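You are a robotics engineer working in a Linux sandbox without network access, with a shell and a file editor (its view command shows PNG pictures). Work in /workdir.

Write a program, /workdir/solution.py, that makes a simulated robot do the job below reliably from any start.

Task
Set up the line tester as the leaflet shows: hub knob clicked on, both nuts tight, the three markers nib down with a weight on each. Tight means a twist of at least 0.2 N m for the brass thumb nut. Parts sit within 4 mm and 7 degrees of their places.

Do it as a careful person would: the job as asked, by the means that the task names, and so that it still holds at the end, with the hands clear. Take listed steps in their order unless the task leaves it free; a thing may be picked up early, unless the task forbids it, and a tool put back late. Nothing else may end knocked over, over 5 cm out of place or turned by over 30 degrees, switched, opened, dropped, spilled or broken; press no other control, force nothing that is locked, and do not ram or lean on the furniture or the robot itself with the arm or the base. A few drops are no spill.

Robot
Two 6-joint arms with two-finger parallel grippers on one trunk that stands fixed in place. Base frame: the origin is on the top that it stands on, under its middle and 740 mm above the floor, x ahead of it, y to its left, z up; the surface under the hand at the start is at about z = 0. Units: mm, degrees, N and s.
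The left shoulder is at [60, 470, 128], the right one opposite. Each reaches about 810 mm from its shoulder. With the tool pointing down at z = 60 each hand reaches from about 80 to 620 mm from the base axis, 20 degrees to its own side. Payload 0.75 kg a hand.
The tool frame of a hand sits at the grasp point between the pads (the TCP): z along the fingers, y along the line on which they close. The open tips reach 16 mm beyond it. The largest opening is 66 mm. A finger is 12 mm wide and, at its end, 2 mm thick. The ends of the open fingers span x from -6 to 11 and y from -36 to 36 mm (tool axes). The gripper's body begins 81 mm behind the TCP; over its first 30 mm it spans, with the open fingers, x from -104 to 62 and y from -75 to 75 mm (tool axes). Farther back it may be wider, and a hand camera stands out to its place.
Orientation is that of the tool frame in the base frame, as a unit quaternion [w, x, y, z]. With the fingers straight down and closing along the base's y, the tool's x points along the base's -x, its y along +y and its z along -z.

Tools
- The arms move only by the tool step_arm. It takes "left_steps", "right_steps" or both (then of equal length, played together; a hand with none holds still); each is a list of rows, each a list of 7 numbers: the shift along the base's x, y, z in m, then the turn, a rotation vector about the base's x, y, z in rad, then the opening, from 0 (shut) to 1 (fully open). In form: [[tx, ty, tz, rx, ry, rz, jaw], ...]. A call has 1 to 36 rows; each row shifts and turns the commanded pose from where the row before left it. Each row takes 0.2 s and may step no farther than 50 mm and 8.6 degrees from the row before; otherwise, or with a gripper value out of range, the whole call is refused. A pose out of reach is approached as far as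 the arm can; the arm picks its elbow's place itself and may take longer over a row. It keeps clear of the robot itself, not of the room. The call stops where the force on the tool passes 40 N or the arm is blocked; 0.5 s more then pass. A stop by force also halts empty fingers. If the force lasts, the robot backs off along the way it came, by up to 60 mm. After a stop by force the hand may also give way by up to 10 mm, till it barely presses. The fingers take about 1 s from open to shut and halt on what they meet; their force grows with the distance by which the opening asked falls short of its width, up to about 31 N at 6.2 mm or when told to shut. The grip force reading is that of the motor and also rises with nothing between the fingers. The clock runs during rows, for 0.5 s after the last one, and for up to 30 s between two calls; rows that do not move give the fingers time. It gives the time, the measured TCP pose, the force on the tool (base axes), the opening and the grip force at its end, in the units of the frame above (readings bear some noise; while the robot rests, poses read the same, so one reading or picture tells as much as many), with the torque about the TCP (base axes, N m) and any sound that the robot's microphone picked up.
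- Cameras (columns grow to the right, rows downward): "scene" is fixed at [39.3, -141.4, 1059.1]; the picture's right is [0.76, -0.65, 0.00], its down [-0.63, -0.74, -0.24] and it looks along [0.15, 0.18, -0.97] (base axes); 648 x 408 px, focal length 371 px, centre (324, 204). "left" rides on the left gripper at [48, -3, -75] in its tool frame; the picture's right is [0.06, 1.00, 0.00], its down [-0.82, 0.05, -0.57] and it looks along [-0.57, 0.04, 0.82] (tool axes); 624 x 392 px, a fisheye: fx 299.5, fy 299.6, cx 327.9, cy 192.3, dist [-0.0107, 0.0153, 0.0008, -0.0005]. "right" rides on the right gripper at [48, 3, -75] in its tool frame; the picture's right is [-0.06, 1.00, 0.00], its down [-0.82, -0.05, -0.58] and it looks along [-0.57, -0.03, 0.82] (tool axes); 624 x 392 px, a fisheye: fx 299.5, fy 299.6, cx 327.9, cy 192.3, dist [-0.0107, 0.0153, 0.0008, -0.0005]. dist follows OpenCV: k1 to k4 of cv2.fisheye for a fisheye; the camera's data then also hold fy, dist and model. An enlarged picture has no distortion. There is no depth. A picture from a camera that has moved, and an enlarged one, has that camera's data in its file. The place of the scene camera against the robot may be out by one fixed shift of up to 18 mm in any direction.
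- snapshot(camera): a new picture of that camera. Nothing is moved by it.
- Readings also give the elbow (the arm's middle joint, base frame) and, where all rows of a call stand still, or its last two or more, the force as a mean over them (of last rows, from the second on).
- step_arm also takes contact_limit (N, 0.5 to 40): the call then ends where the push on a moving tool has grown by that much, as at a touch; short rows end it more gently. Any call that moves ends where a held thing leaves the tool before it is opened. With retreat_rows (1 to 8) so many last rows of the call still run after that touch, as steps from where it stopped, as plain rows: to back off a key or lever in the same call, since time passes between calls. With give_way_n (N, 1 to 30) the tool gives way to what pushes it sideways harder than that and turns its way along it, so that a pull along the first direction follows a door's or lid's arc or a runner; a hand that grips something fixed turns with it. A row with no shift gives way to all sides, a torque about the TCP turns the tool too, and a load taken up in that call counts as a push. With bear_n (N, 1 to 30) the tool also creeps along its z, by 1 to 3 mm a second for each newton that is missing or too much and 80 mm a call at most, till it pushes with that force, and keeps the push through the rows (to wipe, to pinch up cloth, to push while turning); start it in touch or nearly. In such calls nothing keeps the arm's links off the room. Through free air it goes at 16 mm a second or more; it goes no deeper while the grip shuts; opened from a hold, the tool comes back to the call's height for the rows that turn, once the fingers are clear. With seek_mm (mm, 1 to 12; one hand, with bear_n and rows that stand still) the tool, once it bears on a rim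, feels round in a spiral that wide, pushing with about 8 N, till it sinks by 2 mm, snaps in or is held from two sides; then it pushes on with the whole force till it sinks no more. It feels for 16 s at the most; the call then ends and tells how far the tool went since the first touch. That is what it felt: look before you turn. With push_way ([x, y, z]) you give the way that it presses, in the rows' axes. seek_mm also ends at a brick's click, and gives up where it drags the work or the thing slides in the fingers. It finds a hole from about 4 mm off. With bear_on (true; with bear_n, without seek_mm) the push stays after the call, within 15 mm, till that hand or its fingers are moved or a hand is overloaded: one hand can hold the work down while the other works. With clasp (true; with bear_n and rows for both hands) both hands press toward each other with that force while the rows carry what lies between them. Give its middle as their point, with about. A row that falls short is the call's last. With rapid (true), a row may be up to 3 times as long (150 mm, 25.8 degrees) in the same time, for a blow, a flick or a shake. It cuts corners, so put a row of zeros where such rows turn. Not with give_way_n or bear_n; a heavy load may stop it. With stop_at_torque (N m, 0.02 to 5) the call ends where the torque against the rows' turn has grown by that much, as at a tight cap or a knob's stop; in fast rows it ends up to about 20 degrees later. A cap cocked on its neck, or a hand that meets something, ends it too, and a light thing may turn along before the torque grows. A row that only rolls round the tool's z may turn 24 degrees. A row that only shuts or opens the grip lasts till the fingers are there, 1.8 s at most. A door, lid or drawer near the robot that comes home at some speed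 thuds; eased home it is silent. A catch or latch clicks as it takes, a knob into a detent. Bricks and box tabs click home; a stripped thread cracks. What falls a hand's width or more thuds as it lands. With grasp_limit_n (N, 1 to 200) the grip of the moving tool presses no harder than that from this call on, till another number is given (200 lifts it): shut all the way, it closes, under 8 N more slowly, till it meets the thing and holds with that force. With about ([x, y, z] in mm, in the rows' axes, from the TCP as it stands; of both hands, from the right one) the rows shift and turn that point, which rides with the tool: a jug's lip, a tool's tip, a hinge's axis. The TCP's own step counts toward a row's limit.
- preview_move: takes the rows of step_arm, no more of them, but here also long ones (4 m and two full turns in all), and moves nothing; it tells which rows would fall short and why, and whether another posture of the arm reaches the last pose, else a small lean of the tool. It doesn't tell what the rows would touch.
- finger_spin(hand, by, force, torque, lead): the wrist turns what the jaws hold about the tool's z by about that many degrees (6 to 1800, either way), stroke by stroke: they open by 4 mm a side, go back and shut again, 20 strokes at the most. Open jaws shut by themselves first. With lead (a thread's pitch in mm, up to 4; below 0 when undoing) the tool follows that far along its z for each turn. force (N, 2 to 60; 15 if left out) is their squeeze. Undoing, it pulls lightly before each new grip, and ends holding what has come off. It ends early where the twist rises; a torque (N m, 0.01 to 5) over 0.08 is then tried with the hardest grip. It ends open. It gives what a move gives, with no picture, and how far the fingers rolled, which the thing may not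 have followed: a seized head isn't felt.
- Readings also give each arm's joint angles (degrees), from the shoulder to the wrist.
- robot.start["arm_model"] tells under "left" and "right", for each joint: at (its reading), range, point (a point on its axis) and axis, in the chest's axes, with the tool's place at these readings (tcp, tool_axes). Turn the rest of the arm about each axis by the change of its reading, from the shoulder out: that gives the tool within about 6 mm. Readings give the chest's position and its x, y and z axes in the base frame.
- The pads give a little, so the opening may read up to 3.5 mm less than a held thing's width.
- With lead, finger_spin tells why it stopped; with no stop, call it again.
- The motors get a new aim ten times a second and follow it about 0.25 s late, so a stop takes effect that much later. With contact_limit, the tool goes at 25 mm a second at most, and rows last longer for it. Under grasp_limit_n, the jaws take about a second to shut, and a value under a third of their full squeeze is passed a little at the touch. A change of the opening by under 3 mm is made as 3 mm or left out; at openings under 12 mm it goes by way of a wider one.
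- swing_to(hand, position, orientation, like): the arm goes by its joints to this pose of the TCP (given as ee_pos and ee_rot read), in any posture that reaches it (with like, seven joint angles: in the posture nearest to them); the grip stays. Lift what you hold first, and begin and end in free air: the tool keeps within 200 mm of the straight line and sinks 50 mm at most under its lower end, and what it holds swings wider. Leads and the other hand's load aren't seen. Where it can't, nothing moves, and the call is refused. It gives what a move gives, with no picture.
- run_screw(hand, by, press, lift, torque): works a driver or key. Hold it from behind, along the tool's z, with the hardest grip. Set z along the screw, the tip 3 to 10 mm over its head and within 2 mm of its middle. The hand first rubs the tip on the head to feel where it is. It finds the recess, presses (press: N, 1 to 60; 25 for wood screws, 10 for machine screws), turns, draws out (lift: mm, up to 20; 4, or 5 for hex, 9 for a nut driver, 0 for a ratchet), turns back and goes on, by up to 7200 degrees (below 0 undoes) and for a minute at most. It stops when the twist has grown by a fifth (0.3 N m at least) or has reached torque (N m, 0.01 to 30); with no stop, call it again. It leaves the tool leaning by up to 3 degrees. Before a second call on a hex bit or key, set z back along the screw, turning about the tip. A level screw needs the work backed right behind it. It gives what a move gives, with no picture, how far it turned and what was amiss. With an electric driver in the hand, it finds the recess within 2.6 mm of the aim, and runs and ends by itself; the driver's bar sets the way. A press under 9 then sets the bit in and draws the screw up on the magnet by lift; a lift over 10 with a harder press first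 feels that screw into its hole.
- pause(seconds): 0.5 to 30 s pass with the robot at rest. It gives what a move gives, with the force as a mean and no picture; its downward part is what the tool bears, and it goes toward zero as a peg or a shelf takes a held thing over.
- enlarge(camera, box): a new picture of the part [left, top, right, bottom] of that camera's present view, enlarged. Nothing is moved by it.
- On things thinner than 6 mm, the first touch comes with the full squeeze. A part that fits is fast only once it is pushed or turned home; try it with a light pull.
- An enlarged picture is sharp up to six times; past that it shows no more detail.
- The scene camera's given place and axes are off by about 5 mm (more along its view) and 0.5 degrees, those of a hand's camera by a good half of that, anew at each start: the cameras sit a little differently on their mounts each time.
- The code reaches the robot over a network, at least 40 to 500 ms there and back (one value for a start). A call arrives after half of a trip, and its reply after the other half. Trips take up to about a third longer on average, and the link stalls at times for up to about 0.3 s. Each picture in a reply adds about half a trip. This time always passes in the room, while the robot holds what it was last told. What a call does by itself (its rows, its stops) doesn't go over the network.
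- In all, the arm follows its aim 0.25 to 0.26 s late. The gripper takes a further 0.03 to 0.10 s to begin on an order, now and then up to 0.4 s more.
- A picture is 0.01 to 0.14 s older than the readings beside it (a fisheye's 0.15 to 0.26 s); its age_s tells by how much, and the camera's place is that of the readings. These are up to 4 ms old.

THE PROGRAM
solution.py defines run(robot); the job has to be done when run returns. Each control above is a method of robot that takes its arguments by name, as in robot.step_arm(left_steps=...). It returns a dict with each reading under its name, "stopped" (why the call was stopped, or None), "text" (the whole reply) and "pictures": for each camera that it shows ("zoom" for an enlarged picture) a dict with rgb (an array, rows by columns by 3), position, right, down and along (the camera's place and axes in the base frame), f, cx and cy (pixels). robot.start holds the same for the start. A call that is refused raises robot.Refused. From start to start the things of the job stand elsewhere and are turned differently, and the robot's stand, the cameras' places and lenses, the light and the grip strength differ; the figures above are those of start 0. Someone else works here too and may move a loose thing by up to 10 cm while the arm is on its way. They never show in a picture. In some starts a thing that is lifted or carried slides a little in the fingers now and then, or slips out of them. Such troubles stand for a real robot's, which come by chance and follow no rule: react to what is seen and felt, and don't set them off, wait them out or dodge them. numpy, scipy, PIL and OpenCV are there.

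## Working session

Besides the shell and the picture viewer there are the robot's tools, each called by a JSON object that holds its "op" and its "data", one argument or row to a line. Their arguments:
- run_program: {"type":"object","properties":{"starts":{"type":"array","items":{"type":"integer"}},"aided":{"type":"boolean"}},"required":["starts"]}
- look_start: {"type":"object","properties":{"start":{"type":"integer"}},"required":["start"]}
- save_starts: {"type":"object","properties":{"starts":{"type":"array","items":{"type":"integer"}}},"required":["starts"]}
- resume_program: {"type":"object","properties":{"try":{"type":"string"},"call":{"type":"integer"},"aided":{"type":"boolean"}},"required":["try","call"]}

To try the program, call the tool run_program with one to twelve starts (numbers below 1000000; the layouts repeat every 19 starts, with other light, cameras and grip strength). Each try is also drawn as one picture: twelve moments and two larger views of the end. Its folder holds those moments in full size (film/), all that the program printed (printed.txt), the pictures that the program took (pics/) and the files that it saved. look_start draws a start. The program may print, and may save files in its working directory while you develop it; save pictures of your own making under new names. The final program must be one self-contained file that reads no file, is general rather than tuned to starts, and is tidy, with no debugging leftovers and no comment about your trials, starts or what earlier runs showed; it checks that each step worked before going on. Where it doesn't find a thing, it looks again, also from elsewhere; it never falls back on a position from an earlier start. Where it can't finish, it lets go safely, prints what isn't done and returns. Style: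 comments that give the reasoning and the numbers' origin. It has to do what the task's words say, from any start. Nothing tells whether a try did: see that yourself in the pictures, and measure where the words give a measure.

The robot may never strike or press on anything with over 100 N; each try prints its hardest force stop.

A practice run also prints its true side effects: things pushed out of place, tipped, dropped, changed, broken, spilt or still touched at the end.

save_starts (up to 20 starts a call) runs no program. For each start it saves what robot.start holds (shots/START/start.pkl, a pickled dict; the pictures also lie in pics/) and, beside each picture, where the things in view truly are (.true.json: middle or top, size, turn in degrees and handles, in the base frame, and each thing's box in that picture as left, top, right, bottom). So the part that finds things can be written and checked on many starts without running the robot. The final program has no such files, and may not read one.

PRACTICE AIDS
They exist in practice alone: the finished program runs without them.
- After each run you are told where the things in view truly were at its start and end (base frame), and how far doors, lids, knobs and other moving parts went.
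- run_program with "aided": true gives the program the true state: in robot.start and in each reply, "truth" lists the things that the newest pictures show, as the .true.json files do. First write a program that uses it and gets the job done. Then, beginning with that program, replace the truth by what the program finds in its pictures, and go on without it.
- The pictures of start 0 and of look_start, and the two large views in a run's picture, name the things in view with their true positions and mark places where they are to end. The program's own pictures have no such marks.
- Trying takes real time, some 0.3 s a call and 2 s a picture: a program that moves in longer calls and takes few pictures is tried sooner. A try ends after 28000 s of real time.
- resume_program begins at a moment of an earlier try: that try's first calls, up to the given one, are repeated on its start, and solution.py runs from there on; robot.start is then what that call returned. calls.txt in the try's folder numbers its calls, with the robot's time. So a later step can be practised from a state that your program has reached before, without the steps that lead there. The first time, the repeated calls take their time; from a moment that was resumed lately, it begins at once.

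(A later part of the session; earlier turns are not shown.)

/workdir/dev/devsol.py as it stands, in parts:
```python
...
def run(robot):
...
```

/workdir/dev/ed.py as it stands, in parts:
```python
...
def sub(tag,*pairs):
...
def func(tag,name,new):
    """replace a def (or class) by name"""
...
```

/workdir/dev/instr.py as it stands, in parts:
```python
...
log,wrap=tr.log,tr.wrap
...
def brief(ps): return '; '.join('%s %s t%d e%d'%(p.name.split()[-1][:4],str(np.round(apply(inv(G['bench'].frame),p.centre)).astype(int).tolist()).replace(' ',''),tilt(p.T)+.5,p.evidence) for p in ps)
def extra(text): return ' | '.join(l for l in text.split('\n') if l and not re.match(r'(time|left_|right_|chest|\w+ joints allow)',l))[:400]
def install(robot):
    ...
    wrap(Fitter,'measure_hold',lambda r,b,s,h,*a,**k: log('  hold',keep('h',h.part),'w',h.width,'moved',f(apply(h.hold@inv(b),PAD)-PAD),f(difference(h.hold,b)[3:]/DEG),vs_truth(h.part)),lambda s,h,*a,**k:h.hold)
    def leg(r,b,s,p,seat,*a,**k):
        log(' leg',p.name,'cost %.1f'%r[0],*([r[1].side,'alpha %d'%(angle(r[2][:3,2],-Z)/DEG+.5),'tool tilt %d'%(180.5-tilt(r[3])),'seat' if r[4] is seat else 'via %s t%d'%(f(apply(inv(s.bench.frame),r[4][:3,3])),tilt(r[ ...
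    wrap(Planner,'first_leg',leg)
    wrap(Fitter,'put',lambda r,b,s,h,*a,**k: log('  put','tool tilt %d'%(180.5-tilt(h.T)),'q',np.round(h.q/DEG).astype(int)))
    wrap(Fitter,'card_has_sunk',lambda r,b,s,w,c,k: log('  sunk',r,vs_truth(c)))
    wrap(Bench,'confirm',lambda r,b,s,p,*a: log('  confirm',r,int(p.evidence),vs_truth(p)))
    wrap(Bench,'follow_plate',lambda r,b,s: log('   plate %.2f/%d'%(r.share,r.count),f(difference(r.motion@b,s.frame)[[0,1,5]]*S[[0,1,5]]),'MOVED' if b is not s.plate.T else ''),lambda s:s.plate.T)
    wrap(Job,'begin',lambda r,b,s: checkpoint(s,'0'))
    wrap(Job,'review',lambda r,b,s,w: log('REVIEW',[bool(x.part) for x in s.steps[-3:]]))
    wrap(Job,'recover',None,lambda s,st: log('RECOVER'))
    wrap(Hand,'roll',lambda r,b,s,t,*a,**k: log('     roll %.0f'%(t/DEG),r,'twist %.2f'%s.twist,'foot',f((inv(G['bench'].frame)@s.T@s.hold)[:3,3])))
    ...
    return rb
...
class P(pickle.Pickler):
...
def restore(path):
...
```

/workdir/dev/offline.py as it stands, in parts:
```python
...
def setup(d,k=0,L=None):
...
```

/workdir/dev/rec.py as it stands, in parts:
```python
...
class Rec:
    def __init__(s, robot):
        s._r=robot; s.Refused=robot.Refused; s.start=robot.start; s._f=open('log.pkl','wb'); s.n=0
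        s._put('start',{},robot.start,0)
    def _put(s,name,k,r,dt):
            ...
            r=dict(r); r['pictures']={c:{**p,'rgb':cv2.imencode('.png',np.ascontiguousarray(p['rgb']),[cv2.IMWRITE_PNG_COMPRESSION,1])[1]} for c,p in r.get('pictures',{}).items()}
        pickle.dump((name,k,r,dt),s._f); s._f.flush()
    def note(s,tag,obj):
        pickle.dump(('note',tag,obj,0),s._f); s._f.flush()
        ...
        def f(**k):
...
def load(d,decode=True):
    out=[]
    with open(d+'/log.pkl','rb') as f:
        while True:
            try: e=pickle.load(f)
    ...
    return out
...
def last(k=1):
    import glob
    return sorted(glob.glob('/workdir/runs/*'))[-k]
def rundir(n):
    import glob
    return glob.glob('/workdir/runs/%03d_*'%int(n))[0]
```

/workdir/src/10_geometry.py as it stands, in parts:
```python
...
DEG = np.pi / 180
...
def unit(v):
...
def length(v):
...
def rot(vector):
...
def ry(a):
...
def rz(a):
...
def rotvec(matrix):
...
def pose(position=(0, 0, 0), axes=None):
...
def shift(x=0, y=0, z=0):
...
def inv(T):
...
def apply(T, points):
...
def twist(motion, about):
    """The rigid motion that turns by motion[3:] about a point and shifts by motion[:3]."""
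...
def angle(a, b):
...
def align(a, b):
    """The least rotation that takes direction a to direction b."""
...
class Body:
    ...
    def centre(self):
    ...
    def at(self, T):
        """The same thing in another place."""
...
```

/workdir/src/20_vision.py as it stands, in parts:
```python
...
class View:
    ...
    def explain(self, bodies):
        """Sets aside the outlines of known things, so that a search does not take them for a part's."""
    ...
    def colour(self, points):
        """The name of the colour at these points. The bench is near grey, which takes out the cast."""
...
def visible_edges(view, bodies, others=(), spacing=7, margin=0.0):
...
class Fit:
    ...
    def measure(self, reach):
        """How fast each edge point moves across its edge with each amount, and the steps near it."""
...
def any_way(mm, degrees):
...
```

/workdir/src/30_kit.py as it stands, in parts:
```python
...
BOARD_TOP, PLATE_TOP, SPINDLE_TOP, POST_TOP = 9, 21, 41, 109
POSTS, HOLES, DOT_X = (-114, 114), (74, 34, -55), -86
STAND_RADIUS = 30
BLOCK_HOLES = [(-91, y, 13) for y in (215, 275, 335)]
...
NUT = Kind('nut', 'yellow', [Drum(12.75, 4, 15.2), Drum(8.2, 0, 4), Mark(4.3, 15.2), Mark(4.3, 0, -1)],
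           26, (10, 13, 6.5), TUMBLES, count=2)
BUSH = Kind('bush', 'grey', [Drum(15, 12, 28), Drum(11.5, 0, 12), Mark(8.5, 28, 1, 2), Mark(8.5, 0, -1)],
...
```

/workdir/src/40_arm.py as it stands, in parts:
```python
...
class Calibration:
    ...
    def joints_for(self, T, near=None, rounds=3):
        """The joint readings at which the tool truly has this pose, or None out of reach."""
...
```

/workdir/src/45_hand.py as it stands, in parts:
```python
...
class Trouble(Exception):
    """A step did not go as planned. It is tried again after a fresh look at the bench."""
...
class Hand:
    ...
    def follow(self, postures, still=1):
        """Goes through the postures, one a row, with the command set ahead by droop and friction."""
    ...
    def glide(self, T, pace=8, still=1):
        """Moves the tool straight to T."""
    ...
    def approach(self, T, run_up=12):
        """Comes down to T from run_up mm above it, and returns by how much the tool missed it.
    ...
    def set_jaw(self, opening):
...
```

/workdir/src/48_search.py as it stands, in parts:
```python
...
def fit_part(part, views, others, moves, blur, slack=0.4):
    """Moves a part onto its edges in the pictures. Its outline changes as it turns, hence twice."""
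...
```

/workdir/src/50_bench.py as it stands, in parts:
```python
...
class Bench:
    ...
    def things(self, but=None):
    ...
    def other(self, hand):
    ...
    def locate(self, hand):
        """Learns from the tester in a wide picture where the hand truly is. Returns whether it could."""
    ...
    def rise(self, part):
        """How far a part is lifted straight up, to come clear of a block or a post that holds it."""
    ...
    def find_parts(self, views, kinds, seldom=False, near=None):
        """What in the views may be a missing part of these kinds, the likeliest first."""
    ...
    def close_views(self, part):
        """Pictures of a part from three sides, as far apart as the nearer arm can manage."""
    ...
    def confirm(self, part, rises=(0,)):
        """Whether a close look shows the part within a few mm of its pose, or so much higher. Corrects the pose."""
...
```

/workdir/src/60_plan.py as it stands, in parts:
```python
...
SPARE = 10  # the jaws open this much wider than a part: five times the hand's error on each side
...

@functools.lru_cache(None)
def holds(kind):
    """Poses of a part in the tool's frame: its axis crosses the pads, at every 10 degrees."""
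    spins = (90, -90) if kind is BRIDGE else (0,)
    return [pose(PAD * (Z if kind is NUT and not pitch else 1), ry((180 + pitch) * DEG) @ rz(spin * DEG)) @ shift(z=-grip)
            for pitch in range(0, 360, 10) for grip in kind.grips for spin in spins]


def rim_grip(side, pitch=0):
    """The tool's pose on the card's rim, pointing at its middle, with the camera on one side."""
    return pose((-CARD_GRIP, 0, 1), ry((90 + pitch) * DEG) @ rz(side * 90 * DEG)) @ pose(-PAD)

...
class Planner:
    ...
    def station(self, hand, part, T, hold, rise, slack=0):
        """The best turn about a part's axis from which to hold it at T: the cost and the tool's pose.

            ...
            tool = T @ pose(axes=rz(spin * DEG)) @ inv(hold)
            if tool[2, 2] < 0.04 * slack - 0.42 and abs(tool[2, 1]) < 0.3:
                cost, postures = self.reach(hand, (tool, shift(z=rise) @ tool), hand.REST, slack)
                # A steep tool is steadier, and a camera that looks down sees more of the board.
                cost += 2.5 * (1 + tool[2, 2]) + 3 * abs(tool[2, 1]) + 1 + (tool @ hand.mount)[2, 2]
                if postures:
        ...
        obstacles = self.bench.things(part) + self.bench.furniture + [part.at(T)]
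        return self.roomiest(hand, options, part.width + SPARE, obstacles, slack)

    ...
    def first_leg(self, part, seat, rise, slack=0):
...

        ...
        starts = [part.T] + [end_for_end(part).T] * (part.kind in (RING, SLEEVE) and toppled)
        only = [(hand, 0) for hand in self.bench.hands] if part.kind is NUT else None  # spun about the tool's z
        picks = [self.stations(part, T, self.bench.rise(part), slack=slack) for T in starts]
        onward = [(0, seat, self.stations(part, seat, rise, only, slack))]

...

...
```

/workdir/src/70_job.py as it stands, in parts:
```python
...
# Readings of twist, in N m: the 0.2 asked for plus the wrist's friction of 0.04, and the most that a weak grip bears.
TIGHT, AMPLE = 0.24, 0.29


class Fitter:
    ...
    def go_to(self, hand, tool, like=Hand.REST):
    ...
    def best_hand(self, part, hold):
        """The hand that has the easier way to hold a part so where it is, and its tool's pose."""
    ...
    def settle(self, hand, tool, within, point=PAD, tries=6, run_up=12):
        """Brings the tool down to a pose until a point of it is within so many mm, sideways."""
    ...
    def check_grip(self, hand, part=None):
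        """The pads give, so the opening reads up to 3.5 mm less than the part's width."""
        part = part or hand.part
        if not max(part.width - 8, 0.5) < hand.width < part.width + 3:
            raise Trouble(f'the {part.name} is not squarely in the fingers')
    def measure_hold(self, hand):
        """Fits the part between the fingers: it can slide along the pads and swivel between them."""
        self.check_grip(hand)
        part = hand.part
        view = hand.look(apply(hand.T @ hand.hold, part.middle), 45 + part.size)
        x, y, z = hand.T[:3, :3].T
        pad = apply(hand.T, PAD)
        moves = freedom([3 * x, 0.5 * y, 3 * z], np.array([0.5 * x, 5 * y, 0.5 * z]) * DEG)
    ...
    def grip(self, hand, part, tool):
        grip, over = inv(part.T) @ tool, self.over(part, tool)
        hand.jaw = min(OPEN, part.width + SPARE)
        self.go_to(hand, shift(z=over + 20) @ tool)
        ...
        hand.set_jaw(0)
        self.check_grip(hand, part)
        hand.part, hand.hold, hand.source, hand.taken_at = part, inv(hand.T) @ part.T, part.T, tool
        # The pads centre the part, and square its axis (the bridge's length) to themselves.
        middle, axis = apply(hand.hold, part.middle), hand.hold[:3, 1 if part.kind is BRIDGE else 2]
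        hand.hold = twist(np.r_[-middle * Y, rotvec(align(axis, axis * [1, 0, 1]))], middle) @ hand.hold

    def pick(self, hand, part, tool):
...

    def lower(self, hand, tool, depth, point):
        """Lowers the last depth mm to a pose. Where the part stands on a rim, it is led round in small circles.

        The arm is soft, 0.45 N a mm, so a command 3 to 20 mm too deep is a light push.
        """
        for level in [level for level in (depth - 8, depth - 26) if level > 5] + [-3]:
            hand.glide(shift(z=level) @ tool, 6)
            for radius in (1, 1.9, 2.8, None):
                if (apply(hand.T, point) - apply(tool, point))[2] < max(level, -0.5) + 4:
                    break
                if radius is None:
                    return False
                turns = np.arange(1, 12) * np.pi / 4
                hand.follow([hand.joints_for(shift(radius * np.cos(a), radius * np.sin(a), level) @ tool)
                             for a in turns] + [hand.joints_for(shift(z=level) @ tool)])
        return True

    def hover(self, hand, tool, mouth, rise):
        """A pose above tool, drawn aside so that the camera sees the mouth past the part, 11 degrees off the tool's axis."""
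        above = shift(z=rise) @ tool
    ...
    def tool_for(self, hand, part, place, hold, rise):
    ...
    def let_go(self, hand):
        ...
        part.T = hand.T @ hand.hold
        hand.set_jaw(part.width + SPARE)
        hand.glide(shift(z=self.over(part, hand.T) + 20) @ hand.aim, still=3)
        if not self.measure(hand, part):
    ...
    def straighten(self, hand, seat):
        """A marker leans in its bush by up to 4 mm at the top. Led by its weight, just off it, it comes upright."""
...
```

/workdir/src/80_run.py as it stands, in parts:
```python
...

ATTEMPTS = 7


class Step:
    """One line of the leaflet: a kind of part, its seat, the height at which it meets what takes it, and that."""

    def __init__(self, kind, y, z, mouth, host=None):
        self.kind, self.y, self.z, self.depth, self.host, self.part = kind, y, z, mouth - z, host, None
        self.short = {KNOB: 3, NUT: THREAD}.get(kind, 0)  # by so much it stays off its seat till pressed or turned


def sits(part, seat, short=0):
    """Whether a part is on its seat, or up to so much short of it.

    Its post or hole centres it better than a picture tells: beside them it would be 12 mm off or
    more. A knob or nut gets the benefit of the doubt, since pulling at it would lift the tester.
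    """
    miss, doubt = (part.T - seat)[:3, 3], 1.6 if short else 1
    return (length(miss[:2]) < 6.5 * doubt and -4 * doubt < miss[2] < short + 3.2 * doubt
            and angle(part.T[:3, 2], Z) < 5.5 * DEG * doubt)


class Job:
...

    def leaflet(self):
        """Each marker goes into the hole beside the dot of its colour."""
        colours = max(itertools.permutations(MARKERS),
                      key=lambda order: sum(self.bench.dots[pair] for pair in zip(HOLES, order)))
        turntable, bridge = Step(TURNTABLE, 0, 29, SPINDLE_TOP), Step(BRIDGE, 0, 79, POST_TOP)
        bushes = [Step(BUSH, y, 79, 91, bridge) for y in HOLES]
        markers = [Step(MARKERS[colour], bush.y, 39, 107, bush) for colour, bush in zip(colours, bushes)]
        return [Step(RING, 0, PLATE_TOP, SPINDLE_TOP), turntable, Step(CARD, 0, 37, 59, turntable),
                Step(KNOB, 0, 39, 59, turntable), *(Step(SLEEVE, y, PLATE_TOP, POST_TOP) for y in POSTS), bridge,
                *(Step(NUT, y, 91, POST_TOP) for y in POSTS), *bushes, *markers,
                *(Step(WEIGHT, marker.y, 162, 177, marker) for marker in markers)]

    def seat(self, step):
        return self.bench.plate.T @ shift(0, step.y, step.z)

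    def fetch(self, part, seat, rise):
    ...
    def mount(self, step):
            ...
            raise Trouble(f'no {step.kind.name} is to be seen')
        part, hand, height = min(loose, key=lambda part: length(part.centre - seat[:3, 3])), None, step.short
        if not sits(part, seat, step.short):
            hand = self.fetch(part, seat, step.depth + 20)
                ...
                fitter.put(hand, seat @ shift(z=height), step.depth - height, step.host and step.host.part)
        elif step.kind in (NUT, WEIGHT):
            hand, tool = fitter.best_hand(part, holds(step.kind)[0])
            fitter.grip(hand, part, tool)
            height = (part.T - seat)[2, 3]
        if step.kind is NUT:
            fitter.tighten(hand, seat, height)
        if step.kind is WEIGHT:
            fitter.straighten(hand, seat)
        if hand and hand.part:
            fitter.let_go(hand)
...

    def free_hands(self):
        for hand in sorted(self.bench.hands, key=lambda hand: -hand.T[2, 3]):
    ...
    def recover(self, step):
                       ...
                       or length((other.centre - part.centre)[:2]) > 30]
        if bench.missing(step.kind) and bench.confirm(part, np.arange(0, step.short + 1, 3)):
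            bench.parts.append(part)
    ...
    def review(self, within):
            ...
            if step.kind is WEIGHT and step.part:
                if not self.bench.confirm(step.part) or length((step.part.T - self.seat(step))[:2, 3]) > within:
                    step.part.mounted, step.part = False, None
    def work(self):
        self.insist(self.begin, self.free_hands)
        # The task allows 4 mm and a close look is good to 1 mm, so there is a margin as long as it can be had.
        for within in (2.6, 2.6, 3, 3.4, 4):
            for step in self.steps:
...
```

```bash
cd /workdir && cat > tmp/e.py <<'EOF'
from ed import *
sub('30',"""POSTS, HOLES, DOT_X = (-114, 114), (74, 34, -55), -86
""","""POSTS, DOT_X = (-114, 114), -86
HOLES = (34, -55, 74)  # loaded in this order the turntable stays level; two weights on one side tip it
""","""26, (10, 13, 6.5), TUMBLES, count=2)""","""26, (10, 13, 6.5), TUMBLES, [(38, 0, 12)], count=2)""",
"""@functools.lru_cache(None)
def surface(kind):""","""def span(part, hold):
    \"\"\"A part's size between the pads, which may hold it by its sides or by its ends.\"\"\"
    return part.height if abs(hold[1, 2]) > 0.7 else part.width


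@functools.lru_cache(None)
def surface(kind):""")
func('60','holds','''@functools.lru_cache(None)
def holds(kind):
    """Poses of a part in the tool's frame: its axis crosses the pads, at every 10 degrees, the first from straight above.

    A small part that lies where its sides are out of reach can still be had by its ends.
    """
    spins = (90, -90) if kind is BRIDGE else (0,)
    endwise = [pose(PAD, rot(side * 90 * DEG * X)) @ pose(-kind.middle) for side in (-1, 1) if kind.size < 40]
    return [pose(PAD * (Z if kind is NUT and not pitch else 1), ry((180 + pitch) * DEG) @ rz(spin * DEG)) @ shift(z=-grip)
            for pitch in range(0, 360, 10) for grip in kind.grips for spin in spins] + endwise
''')
sub('60',"and abs(tool[2, 1]) < 0.3:","and abs(tool[2, 1]) < 0.3 + 0.05 * slack:",
"+ 3 * abs(tool[2, 1]) + 1 +","+ 3 * abs(tool[2, 1]) + 3 * abs(hold[1, 2]) + 1 +",
"options, part.width + SPARE, obstacles, slack)","options, min(OPEN, span(part, hold) + SPARE), obstacles, slack)",
"""        only = [(hand, 0) for hand in self.bench.hands] if part.kind is NUT else None  # spun about the tool's z
""","""        # A nut is spun about the tool's z, and a weight must find its marker by sight, which is best from above.
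        only = [(hand, 0) for hand in self.bench.hands] if part.kind in (NUT, WEIGHT) else None
""")
sub('70',"""        if not max(part.width - 8, 0.5) < hand.width < part.width + 3:""","""        if not max(span(part, hand.hold) - 8, 0.5) < hand.width < span(part, hand.hold) + 3:""",
"hand.jaw = min(OPEN, part.width + SPARE)","hand.jaw = min(OPEN, span(part, inv(grip)) + SPARE)",
"""        self.check_grip(hand, part)
        hand.part, hand.hold, hand.source, hand.taken_at = part, inv(hand.T) @ part.T, part.T, tool
""","""        hand.hold = inv(hand.T) @ part.T
        self.check_grip(hand, part)
        hand.part, hand.source, hand.taken_at = part, part.T, tool
""","""        hand.hold = twist(np.r_[-middle * Y, rotvec(align(axis, axis * [1, 0, 1]))], middle) @ hand.hold
""","""        square = axis * (Y if abs(axis[1]) > 0.7 else X + Z)
        hand.hold = twist(np.r_[-middle * Y, rotvec(align(axis, square))], middle) @ hand.hold
""","hand.set_jaw(part.width + SPARE)\n        hand.glide(shift(z=self.over","hand.set_jaw(span(part, hand.hold) + SPARE)\n        hand.glide(shift(z=self.over")
func('70','Fitter.lower','''    def lower(self, hand, tool, depth, point):
        """Lowers the last depth mm to a pose. Where the part stands on a rim, it is led round in small circles.

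        The arm is soft, 0.45 N a mm, so a command 3 to 20 mm too deep is a light push. A weight
        gets no circles: through its marker they would turn the turntable under the other two.
        """
        radii = () if hand.part.kind is WEIGHT else (1, 1.9, 2.8)
        for level in [level for level in (depth - 8, depth - 26) if level > 0] + [-3]:
            hand.glide(shift(z=level) @ tool, 6)
            for radius in (*radii, None):
                if (apply(hand.T, point) - apply(tool, point))[2] < max(level, -0.5) + 4:
                    break
                if radius is None:
                    return False
                turns = np.arange(1, 12) * np.pi / 4
                hand.follow([hand.joints_for(shift(radius * np.cos(a), radius * np.sin(a), level) @ tool)
                             for a in turns] + [hand.joints_for(shift(z=level) @ tool)])
        return True
''')
func('70','Fitter.put','''    def displacement(self, hand, host, mouth):
        """How far a host seems to be off its place, at its mouth and at its middle; these differ where it leans."""
        if not host:
            return np.zeros((2, 3))
        before, points = host.T, np.array([mouth, np.r_[mouth[:2], host.centre[2]]])
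        self.measure(hand, host, 1.5)
        motion, host.T = host.T @ inv(before), before
        return apply(motion, points) - points

    def put(self, hand, place, depth=0, host=None):
        """Lowers the held part to a place, of which the last depth mm are on or in the host."""
        part, mouth = hand.part, apply(place, depth * Z)
        for _ in range(4):
            planned = self.tool_for(hand, part, place, hand.hold, depth + 15)
            aim = planned @ hand.hold
            self.go_to(hand, self.hover(hand, planned, mouth, depth + 20))
            self.bench.locate(hand)
            self.measure_hold(hand)
            tool, foot = aim @ inv(hand.hold), hand.hold[:3, 3]
            if angle(tool[:3, 2], planned[:3, 2]) > 5 * DEG:  # the part has swivelled; 5 degrees swing the palm by its 7 mm of room
                continue
            entry, end = (pose(step) @ tool for step in self.displacement(hand, host, mouth))
            hand.approach(shift(z=depth + 10) @ entry)
            if not depth:
                return hand.glide(shift(z=-3) @ end, 6)
            self.settle(hand, shift(z=depth + 4) @ entry, 0.6, foot)
            if self.lower(hand, end, depth, foot):
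                return
            hand.glide(shift(z=depth + 20) @ end)
        raise Trouble(f'the {part.name} does not go down onto its place')
''')
func('70','Fitter.straighten','''    def straighten(self, hand, lean):
        """Leads a marker upright by its weight, lifted just off it, and on to the other side, which drags the nib to the middle."""
        weight, hand.part = hand.part, None  # it stays on its marker, whatever happens
        foot, way = hand.hold[:3, 3], -unit(lean)
        goal = hand.source[:3, 3] + (length(lean) + PLAY) * way
        tool = pose(goal + 4 * Z, align(hand.source[:3, 2], Z) @ hand.source[:3, :3]) @ inv(hand.hold)
        hand.glide(shift(z=4) @ hand.aim)
        short = 1.5  # it is crept up on, since going too far drags the nib too far
        tool = pose(-short * way) @ tool
        for _ in range(8):
            hand.glide(tool, 2, 2)
            short = (goal - apply(hand.T, foot)) @ way
            if short < 0.4:
                break
            tool = pose(min(0.7 * short, 1) * way) @ tool
        hand.part = weight
''')
sub('70',"""TIGHT, AMPLE = 0.24, 0.29
""","""TIGHT, AMPLE = 0.24, 0.29
PLAY = 2.2  # mm by which a weight leans off when its marker's nib is right in the middle: the bush has play on both sides
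""","""        part = hand.part
        places = [hand.source]""","""        part = hand.part
        if hand.T[2, 3] < 220:  # it may still be on a post
            hand.glide(shift(z=self.bench.rise(part.at(hand.T @ hand.hold))) @ hand.aim)
        places = [hand.source]""")
func('50','Bench.confirm','''    def confirm(self, part, guesses, references=()):
        """Whether a close look shows the part within a few mm of one of these poses. Corrects its pose.

        Parts next to it may be given as references; it is then measured against these, to about 0.5 mm.
        """
        views, fits = self.close_views(part), []
        for view in views:
            sight = (view, *visible_edges(view, references, [body for body in self.things() if body not in references]))
            view.T = inv(Fit([sight], any_way(1.5, 0.2), part.centre, 5).motion) @ view.T
            view.explain(self.things(part))
        for guess in map(part.at, guesses):
            fit = fit_part(guess, views, self.things(part), any_way(2, 2), 7, 0.4 if references else ODD_POSTURES)
            fits.append((fit, guess.T))
        fit, part.T = max(fits, key=lambda entry: entry[0].evidence)
        part.evidence = fit.evidence / 3 ** 0.5
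        return part.evidence > 10
''')
func('80','Step','''class Step:
    """One line of the leaflet: a kind of part, its seat, the height at which it meets what takes it, and that."""

    def __init__(self, kind, y, z, mouth, host=None, fall=0):
        self.kind, self.y, self.z, self.depth, self.host, self.part = kind, y, z, mouth - z, host, None
        self.short = {KNOB: 3, NUT: THREAD}.get(kind, 0)  # by so much it stays off its seat till pressed or turned
        self.fall = fall  # by so much it is let slide down by itself
''')
func('80','sits','''def sits(part, seat, short=0):
    """Whether a part is on its seat, or up to so much short of it.

    Its post or hole centres it better than a picture tells: beside them it would be 12 mm off or
    more. A knob or nut gets the benefit of the doubt, since pulling at it would lift the tester,
    and only a marker can hold a weight at that height, however it leans.
    """
    miss, doubt = (part.T - seat)[:3, 3], 3 if part.kind is WEIGHT else 1.6 if short else 1
    return (length(miss[:2]) < 6.5 * doubt and -4 * doubt < miss[2] < short + 3.2 * min(doubt, 2)
            and angle(part.T[:3, 2], Z) < 5.5 * DEG * doubt)
''')
func('80','Job.leaflet','''    def leaflet(self):
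        """Each marker goes into the hole beside the dot of its colour.

        The thin ring jams if it is pushed down its spindle, and a push on a marker tips the turntable.
        """
        colours = max(itertools.permutations(MARKERS),
                      key=lambda order: sum(self.bench.dots[pair] for pair in zip(HOLES, order)))
        turntable, bridge = Step(TURNTABLE, 0, 29, SPINDLE_TOP), Step(BRIDGE, 0, 79, POST_TOP)
        bushes = [Step(BUSH, y, 79, 91, bridge) for y in HOLES]
        markers = [Step(MARKERS[colour], bush.y, 39, 107, bush, fall=6) for colour, bush in zip(colours, bushes)]
        return [Step(RING, 0, PLATE_TOP, SPINDLE_TOP, fall=11), turntable, Step(CARD, 0, 37, 59, turntable),
                Step(KNOB, 0, 39, 59, turntable), *(Step(SLEEVE, y, PLATE_TOP, POST_TOP) for y in POSTS), bridge,
                *(Step(NUT, y, 91, POST_TOP) for y in POSTS), *bushes, *markers,
                *(Step(WEIGHT, marker.y, 162, 177, marker, fall=6) for marker in markers)]
''')
sub('80',"""        part, hand, height = min(loose, key=lambda part: length(part.centre - seat[:3, 3])), None, step.short
""","""        part = min(loose, key=lambda part: length(part.centre - seat[:3, 3]))
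        hand, height, lean = None, step.short + step.fall, (part.T - seat)[:3, 3] * (X + Y)
""","""        elif step.kind in (NUT, WEIGHT):
            hand, tool = fitter.best_hand(part, holds(step.kind)[0])
            fitter.grip(hand, part, tool)
            height = (part.T - seat)[2, 3]
""","""        elif step.kind is NUT or step.kind is WEIGHT and length(lean) > LEANS[0]:
            hand, tool = fitter.best_hand(part, holds(step.kind)[0])
            fitter.grip(hand, part, tool)
            height = (part.T - seat)[2, 3]
            if step.kind is WEIGHT:
                fitter.straighten(hand, lean)
""","""        if step.kind is WEIGHT:
            fitter.straighten(hand, seat)
""","","""ATTEMPTS = 7
""","""ATTEMPTS = 7
# How far a weight may lean off, round by round: the task's 4 mm, less a margin as long as that can be had.
LEANS = (3.2, 3.3, 3.5, 3.7, 4)
""","""bench.confirm(part, np.arange(0, step.short + 1, 3))""","""self.shows_on_seat(step, part)""",
"""    def free_hands(self):""","""    def shows_on_seat(self, step, part):
        \"\"\"Looks closely for a part on its seat, or on the way down to it. A weight may lean with its marker.\"\"\"
        seat = self.seat(step)
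        if step.kind is not WEIGHT:
            return self.bench.confirm(part, [shift(z=rise) @ seat for rise in np.arange(0, step.short + 1, 3)])

        def leaning(foot):  # about the middle of the bush, 69 mm below
            return pose(foot, align(Z, foot - seat[:3, 3] + 69 * Z))
        guesses = [seat] + [leaning(apply(seat, (x, y, 0))) for x in range(-18, 19, 4) for y in (-6, -2, 2, 6)]
        if not self.bench.confirm(part, guesses, [other.part for other in self.steps if other.kind in (BRIDGE, BUSH)]):
            return False
        part.T = leaning(part.T[:3, 3])
        step.host.part.T = part.T @ shift(z=step.host.z - step.z)
        return True

    def free_hands(self):""","""if not self.bench.confirm(step.part) or""","""if not self.shows_on_seat(step, step.part) or""",
"""        # The task allows 4 mm and a close look is good to 1 mm, so there is a margin as long as it can be had.
        for within in (2.6, 2.6, 3, 3.4, 4):""","""        for within in LEANS:""")
sub('dev/rec.py',"s._f=open('log.pkl','wb'); s.n=0","s._f=open('log.pkl','wb'); s.n=0; s._k=0",
"""        pickle.dump((name,k,r,dt),s._f); s._f.flush()
""","""        if s._f.tell()>30e6: s._k+=1; s._f=open('log.pkl.%02d'%s._k,'wb')
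        pickle.dump((name,k,r,dt),s._f); s._f.flush()
""","""    with open(d+'/log.pkl','rb') as f:
""","""    import glob
    for fn in sorted(glob.glob(d+'/log.pkl*')):
      with open(fn,'rb') as f:
""")
sub('dev/instr.py',"r'(time|left_|","r'(time|stops so far|left_|",
"""    wrap(Job,'begin',""","""    def leans():
        t=G.get('truth') or []; b=[x for x in t if 'bridge' in x['name']]; W=[x for x in t if 'weight' in x['name'] and x['centre'][2]>150]
        return ' '.join('%s t%d'%(np.array(x['centre']).astype(int),x['tilt']) for x in b+W)
    wrap(Job,'shows_on_seat',lambda r,b,s,st,p: log('  LEAN',r,f((p.T-s.seat(st))[:3,3]),'|',leans()))
    wrap(Fitter,'straighten',lambda r,b,s,h,l: log('  STRAIGHTEN',f(l),'went',f((h.T@h.hold-h.source)[:3,3])))
    wrap(Job,'begin',""")
EOF
dev/py tmp/e.py && grep -n "lru_cache" -A1 src/60_plan.py; cat dev/offline.py; grep -n "def align" -A10 src/10_geometry.py
```

```text
11:@functools.lru_cache(None)
12-def holds(kind):
"""setup(dir,k): bench + views of the k-th logged search"""
import sys; sys.path.insert(0,'/workdir/dev')
from lib import *
import time,types,instr
def setup(d,k=0,L=None):
    L=L or load(d,False); calls=[e for e in L if e[0]!='note']
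    st=dict(calls[0][2]); st['pictures']={c:dec(p) for c,p in st['pictures'].items()}
    B=Bench(types.SimpleNamespace(start=st)); instr.G['bench']=B
    frame,vs,near,parts=[e[2] for e in L if e[0]=='note' and e[1]=='survey'][k]
    B.frame=frame; B.landmarks=[BOARD.at(frame),PLATE.at(frame)]; B.holders=[b.at(frame) for b in HOLDERS+KEEP_OFF]
    for n,T,m in parts: B.parts.append(instr.NAMES[n].at(T)); B.parts[-1].mounted=m
    views=[]; truth={}
    for call,T,scr in vs:
        v=View(dec(calls[call][2]['pictures']['zoom'])); v.T=T; v.call=call; v.screens=[(LINK if abs(sz-LINK.size)<1e-6 else gripper(66)).at(t) for sz,t in scr]; views.append(v)
        for t in calls[call][2].get('truth') or []: truth[(t['name'],tuple(t['centre']))]=t
    B.near=near
    return B,views,truth
def crop(v,part,others=(),scale=2,r=90):
    p,t=visible_edges(v,[part],others,5,.7); h=Fit([(v,p,t)],any_way(.001,.0001),v.eye,.8).hits if len(p) else None
    im=draw(v,p,h,scale); c=(v.project(part.centre)*scale).astype(int); r=int(r*scale); im=np.pad(im,((r,r),(r,r),(0,0)))
    return im[c[1]:c[1]+2*r,c[0]:c[0]+2*r]
93:def align(a, b):
94-    """The least rotation that takes direction a to direction b."""
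95-    axis = np.cross(a, b)
96-    if length(axis) < 1e-9:
97-        axis = np.cross(a, X if abs(a[0]) < 0.9 else Y)
98-    return rot(unit(axis) * angle(a, b))
99-
100-
101-def circle(radius, z, count, at=(0, 0)):
102-    """Points and tangents of a level circle."""
103-    a = (np.arange(count) + 0.5) * 2 * np.pi / count
```

```bash
cd /workdir && cat > tmp/a.py <<'EOF'
from offline import *
from instr import f
import glob,lib
for d in sorted(glob.glob('runs/01[0-3]*/log.pkl')):
    d=d[:-8]
    try: B,views,truth=setup(d)
    except Exception as e: continue
    B.parts=[]; t=time.time()
    r=B.find_parts(views,[BRIDGE]); print(d,'%.0fs'%(time.time()-t),[(f(apply(inv(B.frame),p.centre)[:2]),int(p.evidence)) for p in r[:5]])
    ls=lib.likely_parts
    def spy(*a):
        for g,s in ls(*a): print('   ',f(apply(inv(B.frame),g.centre)[:2]),len(s),end=''); yield g,s
    lib.likely_parts=spy; B.find_parts(views,[BRIDGE]); lib.likely_parts=ls; print()
EOF
dev/py tmp/a.py 2>&1 | cut -c1-220; cat dev/lib.py
```

```text
runs/010_start0 3s [('[-149.9 0.1]', 159), ('[-150.0 0.2]', 68), ('[-150.0 -39.8]', 0)]
    [-150.0 -0.0] 3    [-150.0 39.0] 3    [-150.0 -90.0] 3    [-150.0 -39.0] 3
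runs/010_start1 3s [('[-149.9 0.2]', 156), ('[-149.9 0.5]', 69), ('[-149.9 -40.1]', 0)]
    [-150.0 0.0] 3    [-150.0 39.0] 3    [-150.0 -90.0] 3    [-150.0 -39.0] 3
runs/010_start10 3s [('[-149.6 0.6]', 152), ('[-149.6 0.7]', 65), ('[-149.6 -39.6]', 5)]
    [-150.0 0.0] 3    [-150.0 39.0] 3    [-150.0 -42.0] 3    [-150.0 87.0] 3
runs/010_start11 3s [('[-149.9 -0.1]', 155), ('[-150.0 0.0]', 59), ('[-150.0 -40.2]', -3)]
    [-150.0 0.0] 3    [-150.0 39.0] 3    [-150.0 -90.0] 3    [-150.0 -39.0] 3
runs/010_start12 3s [('[-150.0 0.3]', 151), ('[-150.1 0.5]', 57), ('[-150.0 -39.8]', 0)]
    [-150.0 0.0] 3    [-150.0 39.0] 3    [-150.0 -90.0] 3    [-150.0 -42.0] 3
runs/010_start13 3s [('[-149.9 0.1]', 155), ('[-150.0 0.4]', 69), ('[-149.9 -39.7]', 16)]
    [-150.0 0.0] 3    [-150.0 39.0] 3    [-150.0 -39.0] 3    [-150.0 132.0] 3
runs/010_start2 3s [('[-149.9 0.3]', 169), ('[-150.0 0.5]', 77), ('[-150.0 -40.0]', 5), ('[-149.9 89.1]', -7)]
    [-150.0 0.0] 3    [-150.0 39.0] 3    [-150.0 -42.0] 3    [-150.0 87.0] 3
runs/010_start3 3s [('[-150.0 0.3]', 158), ('[-150.1 0.5]', 67), ('[-150.0 -40.0]', -4)]
    [-150.0 0.0] 3    [-150.0 42.0] 3    [-150.0 -42.0] 3    [-150.0 -90.0] 3
runs/010_start4 4s [('[-150.1 -0.1]', 179), ('[-150.1 -0.0]', 87), ('[-150.0 88.7]', 4), ('[-150.0 39.6]', -1), ('[-150.0 -87.8]', -1)]
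    [-150.0 0.0] 5    [-150.0 39.0] 5    [-150.0 -90.0] 5    [-150.0 87.0] 5
runs/010_start7 3s [('[-150.0 -0.1]', 72), ('[-150.0 -0.1]', 31)]
    [-150.0 0.0] 2    [-150.0 -90.0] 3    [-150.0 39.0] 2    [-150.0 87.0] 2
runs/010_start8 4s [('[-150.1 0.0]', 138), ('[-150.1 0.1]', 66), ('[-150.1 -40.2]', 21), ('[-150.1 -88.2]', 1), ('[-150.1 -44.7]', -2)]
    [-150.0 -0.0] 3    [-150.0 39.0] 3    [-150.0 -90.0] 3    [-150.0 -42.0] 3
runs/010_start9 4s [('[-150.1 -0.1]', 162), ('[-150.1 0.0]', 75), ('[-150.1 -40.2]', 22), ('[-150.1 39.5]', -1), ('[-149.9 -88.2]', -3)]
    [-150.0 0.0] 3    [-150.0 39.0] 3    [-150.0 -42.0] 3    [-150.0 -90.0] 4
"""dev: load the src pieces into one namespace"""
import glob,sys
sys.path.insert(0,'/workdir/dev')
from rec import *
from mont import mont
for _f in sorted(glob.glob('/workdir/src/*.py')):
    exec(compile(open(_f).read(),_f,'exec'))
np.set_printoptions(precision=2,suppress=True,linewidth=200)
def draw(view,points=None,hits=None,scale=1,g=0.7,text=''):
    im=np.clip(255*(view.rgb[...,::-1]/np.percentile(view.rgb,99.5))**g,0,255).astype(np.uint8)
    im=cv2.resize(im,None,fx=scale,fy=scale,interpolation=cv2.INTER_CUBIC if scale>=1 else cv2.INTER_AREA)
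    if points is not None and len(points):
        for k,p in enumerate(np.clip((view.project(points)+.5)*scale-.5,-99,9999)):
            c=(0,255,0) if hits is None or hits[k]>0.4 else (0,0,255)
            cv2.circle(im,(int(round(p[0]*16)),int(round(p[1]*16))),12,c,-1,cv2.LINE_AA,4)
    cv2.putText(im,text,(4,14),0,0.5,(0,255,255),1)
    return im
def save(ims,cols=3): mont(ims,min(cols,len(ims)),'/workdir/tmp/m.png')
```

{"op": "run_program", "data": {
  "starts": [9,3,16,12],
  "aided": true
}}

```text
start 9: the program ran to its end; ended at 2749 s after 1424 calls; force stops 0; side effects: none; picture: runs/018_start9/film.png
truly, at the start (base frame, mm): bearing ring middle [338.0, -123.0, 13.0], turned -131.0 degrees; black turntable middle [401.0, 340.0, 24.0], turned -90.0 degrees; round test card middle [409.0, -200.0, 40.0], turned -90.0 degrees; spacer sleeve middle [285.0, -97.0, 38.0], turned -37.0 degrees; spacer sleeve middle [537.0, -61.0, 10.0], turned -79.0 degrees; yellow bridge middle [209.0, 70.0, 25.0], turned -90.0 degrees; guide bush middle [476.0, -118.0, 23.0], turned -56.0 degrees; black sample marker middle [268.0, 345.0, 82.0], turned -90.0 degrees; steel weight middle [231.0, 391.0, 20.0], turned 88.0 degrees; guide bush middle [214.0, -162.0, 23.0], turned -90.0 degrees; blue sample marker middle [268.0, 286.0, 82.0], turned -90.0 degrees; steel weight middle [215.0, 444.0, 20.0], turned 31.0 degrees; guide bush middle [190.0, -307.0, 23.0], turned 50.0 degrees; red sample marker middle [268.0, 405.0, 82.0], turned -90.0 degrees; steel weight middle [231.0, 336.0, 20.0], turned -71.0 degrees; red hub knob middle [412.0, -341.0, 14.0], turned -12.0 degrees
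truly, at the end (base frame, mm): bearing ring middle [357.0, 69.0, 25.0], turned 108.0 degrees; black turntable middle [357.0, 69.0, 44.0], turned -135.0 degrees; round test card middle [357.0, 68.0, 38.0], turned -87.0 degrees; spacer sleeve middle [357.0, -44.0, 50.0], turned 171.0 degrees; spacer sleeve middle [357.0, 183.0, 50.0], turned 149.0 degrees; yellow bridge middle [357.0, 69.0, 85.0], turned -90.0 degrees; guide bush middle [358.0, 102.0, 93.0], turned -116.0 degrees; black sample marker middle [358.0, 143.0, 108.0], turned 2.0 degrees; steel weight middle [231.0, 391.0, 20.0], turned 88.0 degrees; guide bush middle [357.0, 14.0, 93.0], turned 58.0 degrees; blue sample marker middle [358.0, 102.0, 108.0], turned 44.0 degrees; steel weight middle [215.0, 444.0, 20.0], turned 31.0 degrees; red sample marker middle [357.0, 15.0, 108.0], turned 72.0 degrees; steel weight middle [357.0, 102.0, 173.0], turned -13.0 degrees; red hub knob middle [357.0, 69.0, 51.0], turned 28.0 degrees; brass thumb nut middle [356.0, -45.0, 98.0], turned 45.0 degrees
Trouble: the card does not go over the hub.
Trouble: no way to take the weight.
Trouble: no way to take the weight.
Trouble: no way to take the weight.
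Trouble: no way to take the weight.
Trouble: no way to take the weight.
Trouble: no way to take the weight.
Trouble: no way to take the weight.
Giving up: 7 attempts have failed.
Not done: weight, weight.

start 3: the program ran to its end; ended at 2931 s after 1282 calls; force stops 0; side effects: none; picture: runs/018_start3/film.png
truly, at the start (base frame, mm): bearing ring middle [508.0, -143.0, 10.0], turned -84.0 degrees; black turntable middle [401.0, 240.0, 24.0], turned -90.0 degrees; round test card middle [409.0, -300.0, 40.0], turned -90.0 degrees; spacer sleeve middle [279.0, -205.0, 38.0], turned -90.0 degrees; spacer sleeve middle [230.0, -442.0, 10.0], turned -175.0 degrees; yellow bridge middle [209.0, -30.0, 25.0], turned -90.0 degrees; guide bush middle [570.0, -222.0, 14.0], turned 78.0 degrees; black sample marker middle [268.0, 245.0, 82.0], turned -90.0 degrees; steel weight middle [274.0, 346.0, 20.0], turned 116.0 degrees; guide bush middle [214.0, -262.0, 23.0], turned -90.0 degrees; blue sample marker middle [268.0, 185.0, 82.0], turned -90.0 degrees; steel weight middle [207.0, 374.0, 12.0], turned -6.0 degrees; guide bush middle [224.0, -313.0, 23.0], turned -63.0 degrees; red sample marker middle [268.0, 305.0, 82.0], turned -90.0 degrees; steel weight middle [216.0, 218.0, 20.0], turned -107.0 degrees; red hub knob middle [283.0, -379.0, 21.0], turned 146.0 degrees
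truly, at the end (base frame, mm): bearing ring middle [357.0, -28.0, 25.0], turned 37.0 degrees; black turntable middle [357.0, -28.0, 44.0], turned 33.0 degrees; round test card middle [358.0, -29.0, 38.0], turned -83.0 degrees; spacer sleeve middle [359.0, -142.0, 50.0], turned -75.0 degrees; spacer sleeve middle [356.0, 85.0, 50.0], turned 121.0 degrees; yellow bridge middle [357.0, -29.0, 85.0], turned -90.0 degrees; guide bush middle [358.0, -83.0, 93.0], turned 3.0 degrees; black sample marker middle [358.0, 45.0, 108.0], turned 61.0 degrees; steel weight middle [274.0, 346.0, 20.0], turned 116.0 degrees; guide bush middle [358.0, 5.0, 93.0], turned 105.0 degrees; blue sample marker middle [358.0, 5.0, 108.0], turned 16.0 degrees; steel weight middle [207.0, 374.0, 12.0], turned -6.0 degrees; guide bush middle [358.0, 45.0, 93.0], turned 132.0 degrees; red sample marker middle [358.0, -83.0, 108.0], turned 1.0 degrees; steel weight middle [216.0, 218.0, 20.0], turned -107.0 degrees; red hub knob middle [357.0, -28.0, 51.0], turned 115.0 degrees
Trouble: the blue marker does not sit in its place.
Trouble: the black marker does not sit in its place.
Trouble: no way to take the weight.
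Trouble: no way to take the weight.
Trouble: no way to take the weight.
Trouble: no way to take the weight.
Trouble: no way to take the weight.
Trouble: no way to take the weight.
Trouble: no way to take the weight.
Giving up: 7 attempts have failed.
Not done: weight, weight, weight.

start 16: the program ran to its end; ended at 3334 s after 1424 calls; force stops 0; side effects: none; picture: runs/018_start16/film.png
truly, at the start (base frame, mm): bearing ring middle [299.0, -307.0, 13.0], turned 37.0 degrees; black turntable middle [378.0, 312.0, 24.0], turned -178.0 degrees; round test card middle [409.0, -200.0, 40.0], turned -90.0 degrees; spacer sleeve middle [137.0, -103.0, 10.0], turned 88.0 degrees; spacer sleeve middle [255.0, -189.0, 38.0], turned 1.0 degrees; yellow bridge middle [209.0, 70.0, 25.0], turned -90.0 degrees; guide bush middle [320.0, -112.0, 23.0], turned 88.0 degrees; black sample marker middle [268.0, 345.0, 82.0], turned -90.0 degrees; steel weight middle [218.0, 424.0, 20.0], turned 5.0 degrees; guide bush middle [230.0, -102.0, 23.0], turned -154.0 degrees; blue sample marker middle [268.0, 286.0, 82.0], turned -90.0 degrees; steel weight middle [211.0, 345.0, 20.0], turned -90.0 degrees; guide bush middle [239.0, -306.0, 23.0], turned 38.0 degrees; red sample marker middle [268.0, 405.0, 82.0], turned -90.0 degrees; steel weight middle [345.0, 466.0, 12.0], turned -178.0 degrees; red hub knob middle [188.0, -305.0, 21.0], turned -172.0 degrees
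truly, at the end (base frame, mm): bearing ring middle [358.0, 70.0, 25.0], turned -140.0 degrees; black turntable middle [359.0, 69.0, 44.0], turned 168.0 degrees; round test card middle [359.0, 69.0, 38.0], turned -89.0 degrees; spacer sleeve middle [359.0, 184.0, 50.0], turned -120.0 degrees; spacer sleeve middle [358.0, -45.0, 50.0], turned -149.0 degrees; yellow bridge middle [359.0, 70.0, 85.0], turned -90.0 degrees; guide bush middle [320.0, -112.0, 23.0], turned 88.0 degrees; black sample marker middle [268.0, 345.0, 82.0], turned -90.0 degrees; steel weight middle [218.0, 424.0, 20.0], turned 5.0 degrees; guide bush middle [230.0, -102.0, 23.0], turned -154.0 degrees; blue sample marker middle [268.0, 286.0, 82.0], turned -90.0 degrees; steel weight middle [211.0, 345.0, 20.0], turned -90.0 degrees; guide bush middle [239.0, -306.0, 23.0], turned 38.0 degrees; red sample marker middle [268.0, 405.0, 82.0], turned -90.0 degrees; steel weight middle [345.0, 466.0, 12.0], turned -178.0 degrees; red hub knob middle [359.0, 69.0, 51.0], turned 42.0 degrees
Trouble: no free way for the right arm.
Trouble: no free way for the right arm.
Trouble: no nut is to be seen.
Trouble: no way to take the nut.
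Trouble: no way to take the nut.
Trouble: no way to take the nut.
Trouble: no way to take the nut.
Trouble: no way to take the nut.
Trouble: no way to take the nut.
Giving up: 7 attempts have failed.
Not done: nut, bush, bush, bush, blue marker, red marker, black marker, weight, weight, weight.

start 12: the program ran to its end; ended at 2620 s after 1228 calls; force stops 0; side effects: none; picture: runs/018_start12/film.png
truly, at the start (base frame, mm): bearing ring middle [174.0, -217.0, 11.0], turned -69.0 degrees; black turntable middle [407.0, 255.0, 24.0], turned 171.0 degrees; round test card middle [409.0, -300.0, 40.0], turned -90.0 degrees; spacer sleeve middle [224.0, -423.0, 29.0], turned -152.0 degrees; spacer sleeve middle [325.0, -440.0, 10.0], turned -1.0 degrees; yellow bridge middle [209.0, -30.0, 25.0], turned -90.0 degrees; guide bush middle [334.0, -207.0, 23.0], turned 89.0 degrees; black sample marker middle [268.0, 245.0, 82.0], turned -90.0 degrees; steel weight middle [207.0, 322.0, 20.0], turned -177.0 degrees; guide bush middle [285.0, -218.0, 23.0], turned 3.0 degrees; blue sample marker middle [268.0, 186.0, 82.0], turned -90.0 degrees; steel weight middle [214.0, 184.0, 20.0], turned 82.0 degrees; guide bush middle [187.0, -334.0, 23.0], turned -83.0 degrees; red sample marker middle [268.0, 305.0, 82.0], turned -90.0 degrees; steel weight middle [277.0, 148.0, 20.0], turned -6.0 degrees; red hub knob middle [296.0, -277.0, 21.0], turned 162.0 degrees
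truly, at the end (base frame, mm): black turntable middle [358.0, -29.0, 44.0], turned -10.0 degrees; round test card middle [359.0, -30.0, 38.0], turned -143.0 degrees; spacer sleeve middle [359.0, 85.0, 50.0], turned 26.0 degrees; spacer sleeve middle [358.0, -143.0, 50.0], turned 45.0 degrees; yellow bridge middle [358.0, -30.0, 85.0], turned -90.0 degrees; guide bush middle [359.0, 4.0, 93.0], turned -16.0 degrees; black sample marker middle [360.0, 43.0, 108.0], turned 71.0 degrees; steel weight middle [207.0, 322.0, 20.0], turned -177.0 degrees; guide bush middle [358.0, -85.0, 93.0], turned 3.0 degrees; blue sample marker middle [359.0, 5.0, 108.0], turned 27.0 degrees; steel weight middle [214.0, 184.0, 20.0], turned 82.0 degrees; guide bush middle [359.0, 44.0, 93.0], turned 128.0 degrees; red sample marker middle [359.0, -85.0, 108.0], turned 12.0 degrees; steel weight middle [277.0, 148.0, 20.0], turned -6.0 degrees; brass thumb nut middle [358.0, -144.0, 98.0], turned 29.0 degrees; brass thumb nut middle [359.0, 84.0, 98.0], turned -68.0 degrees
Trouble: the blue marker does not sit in its place.
Trouble: the black marker does not sit in its place.
Trouble: no way to take the weight.
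Trouble: no way to take the weight.
Trouble: no way to take the weight.
Trouble: no way to take the weight.
Trouble: no way to take the weight.
Trouble: no way to take the weight.
Trouble: no way to take the weight.
Giving up: 7 attempts have failed.
Not done: weight, weight, weight.
```

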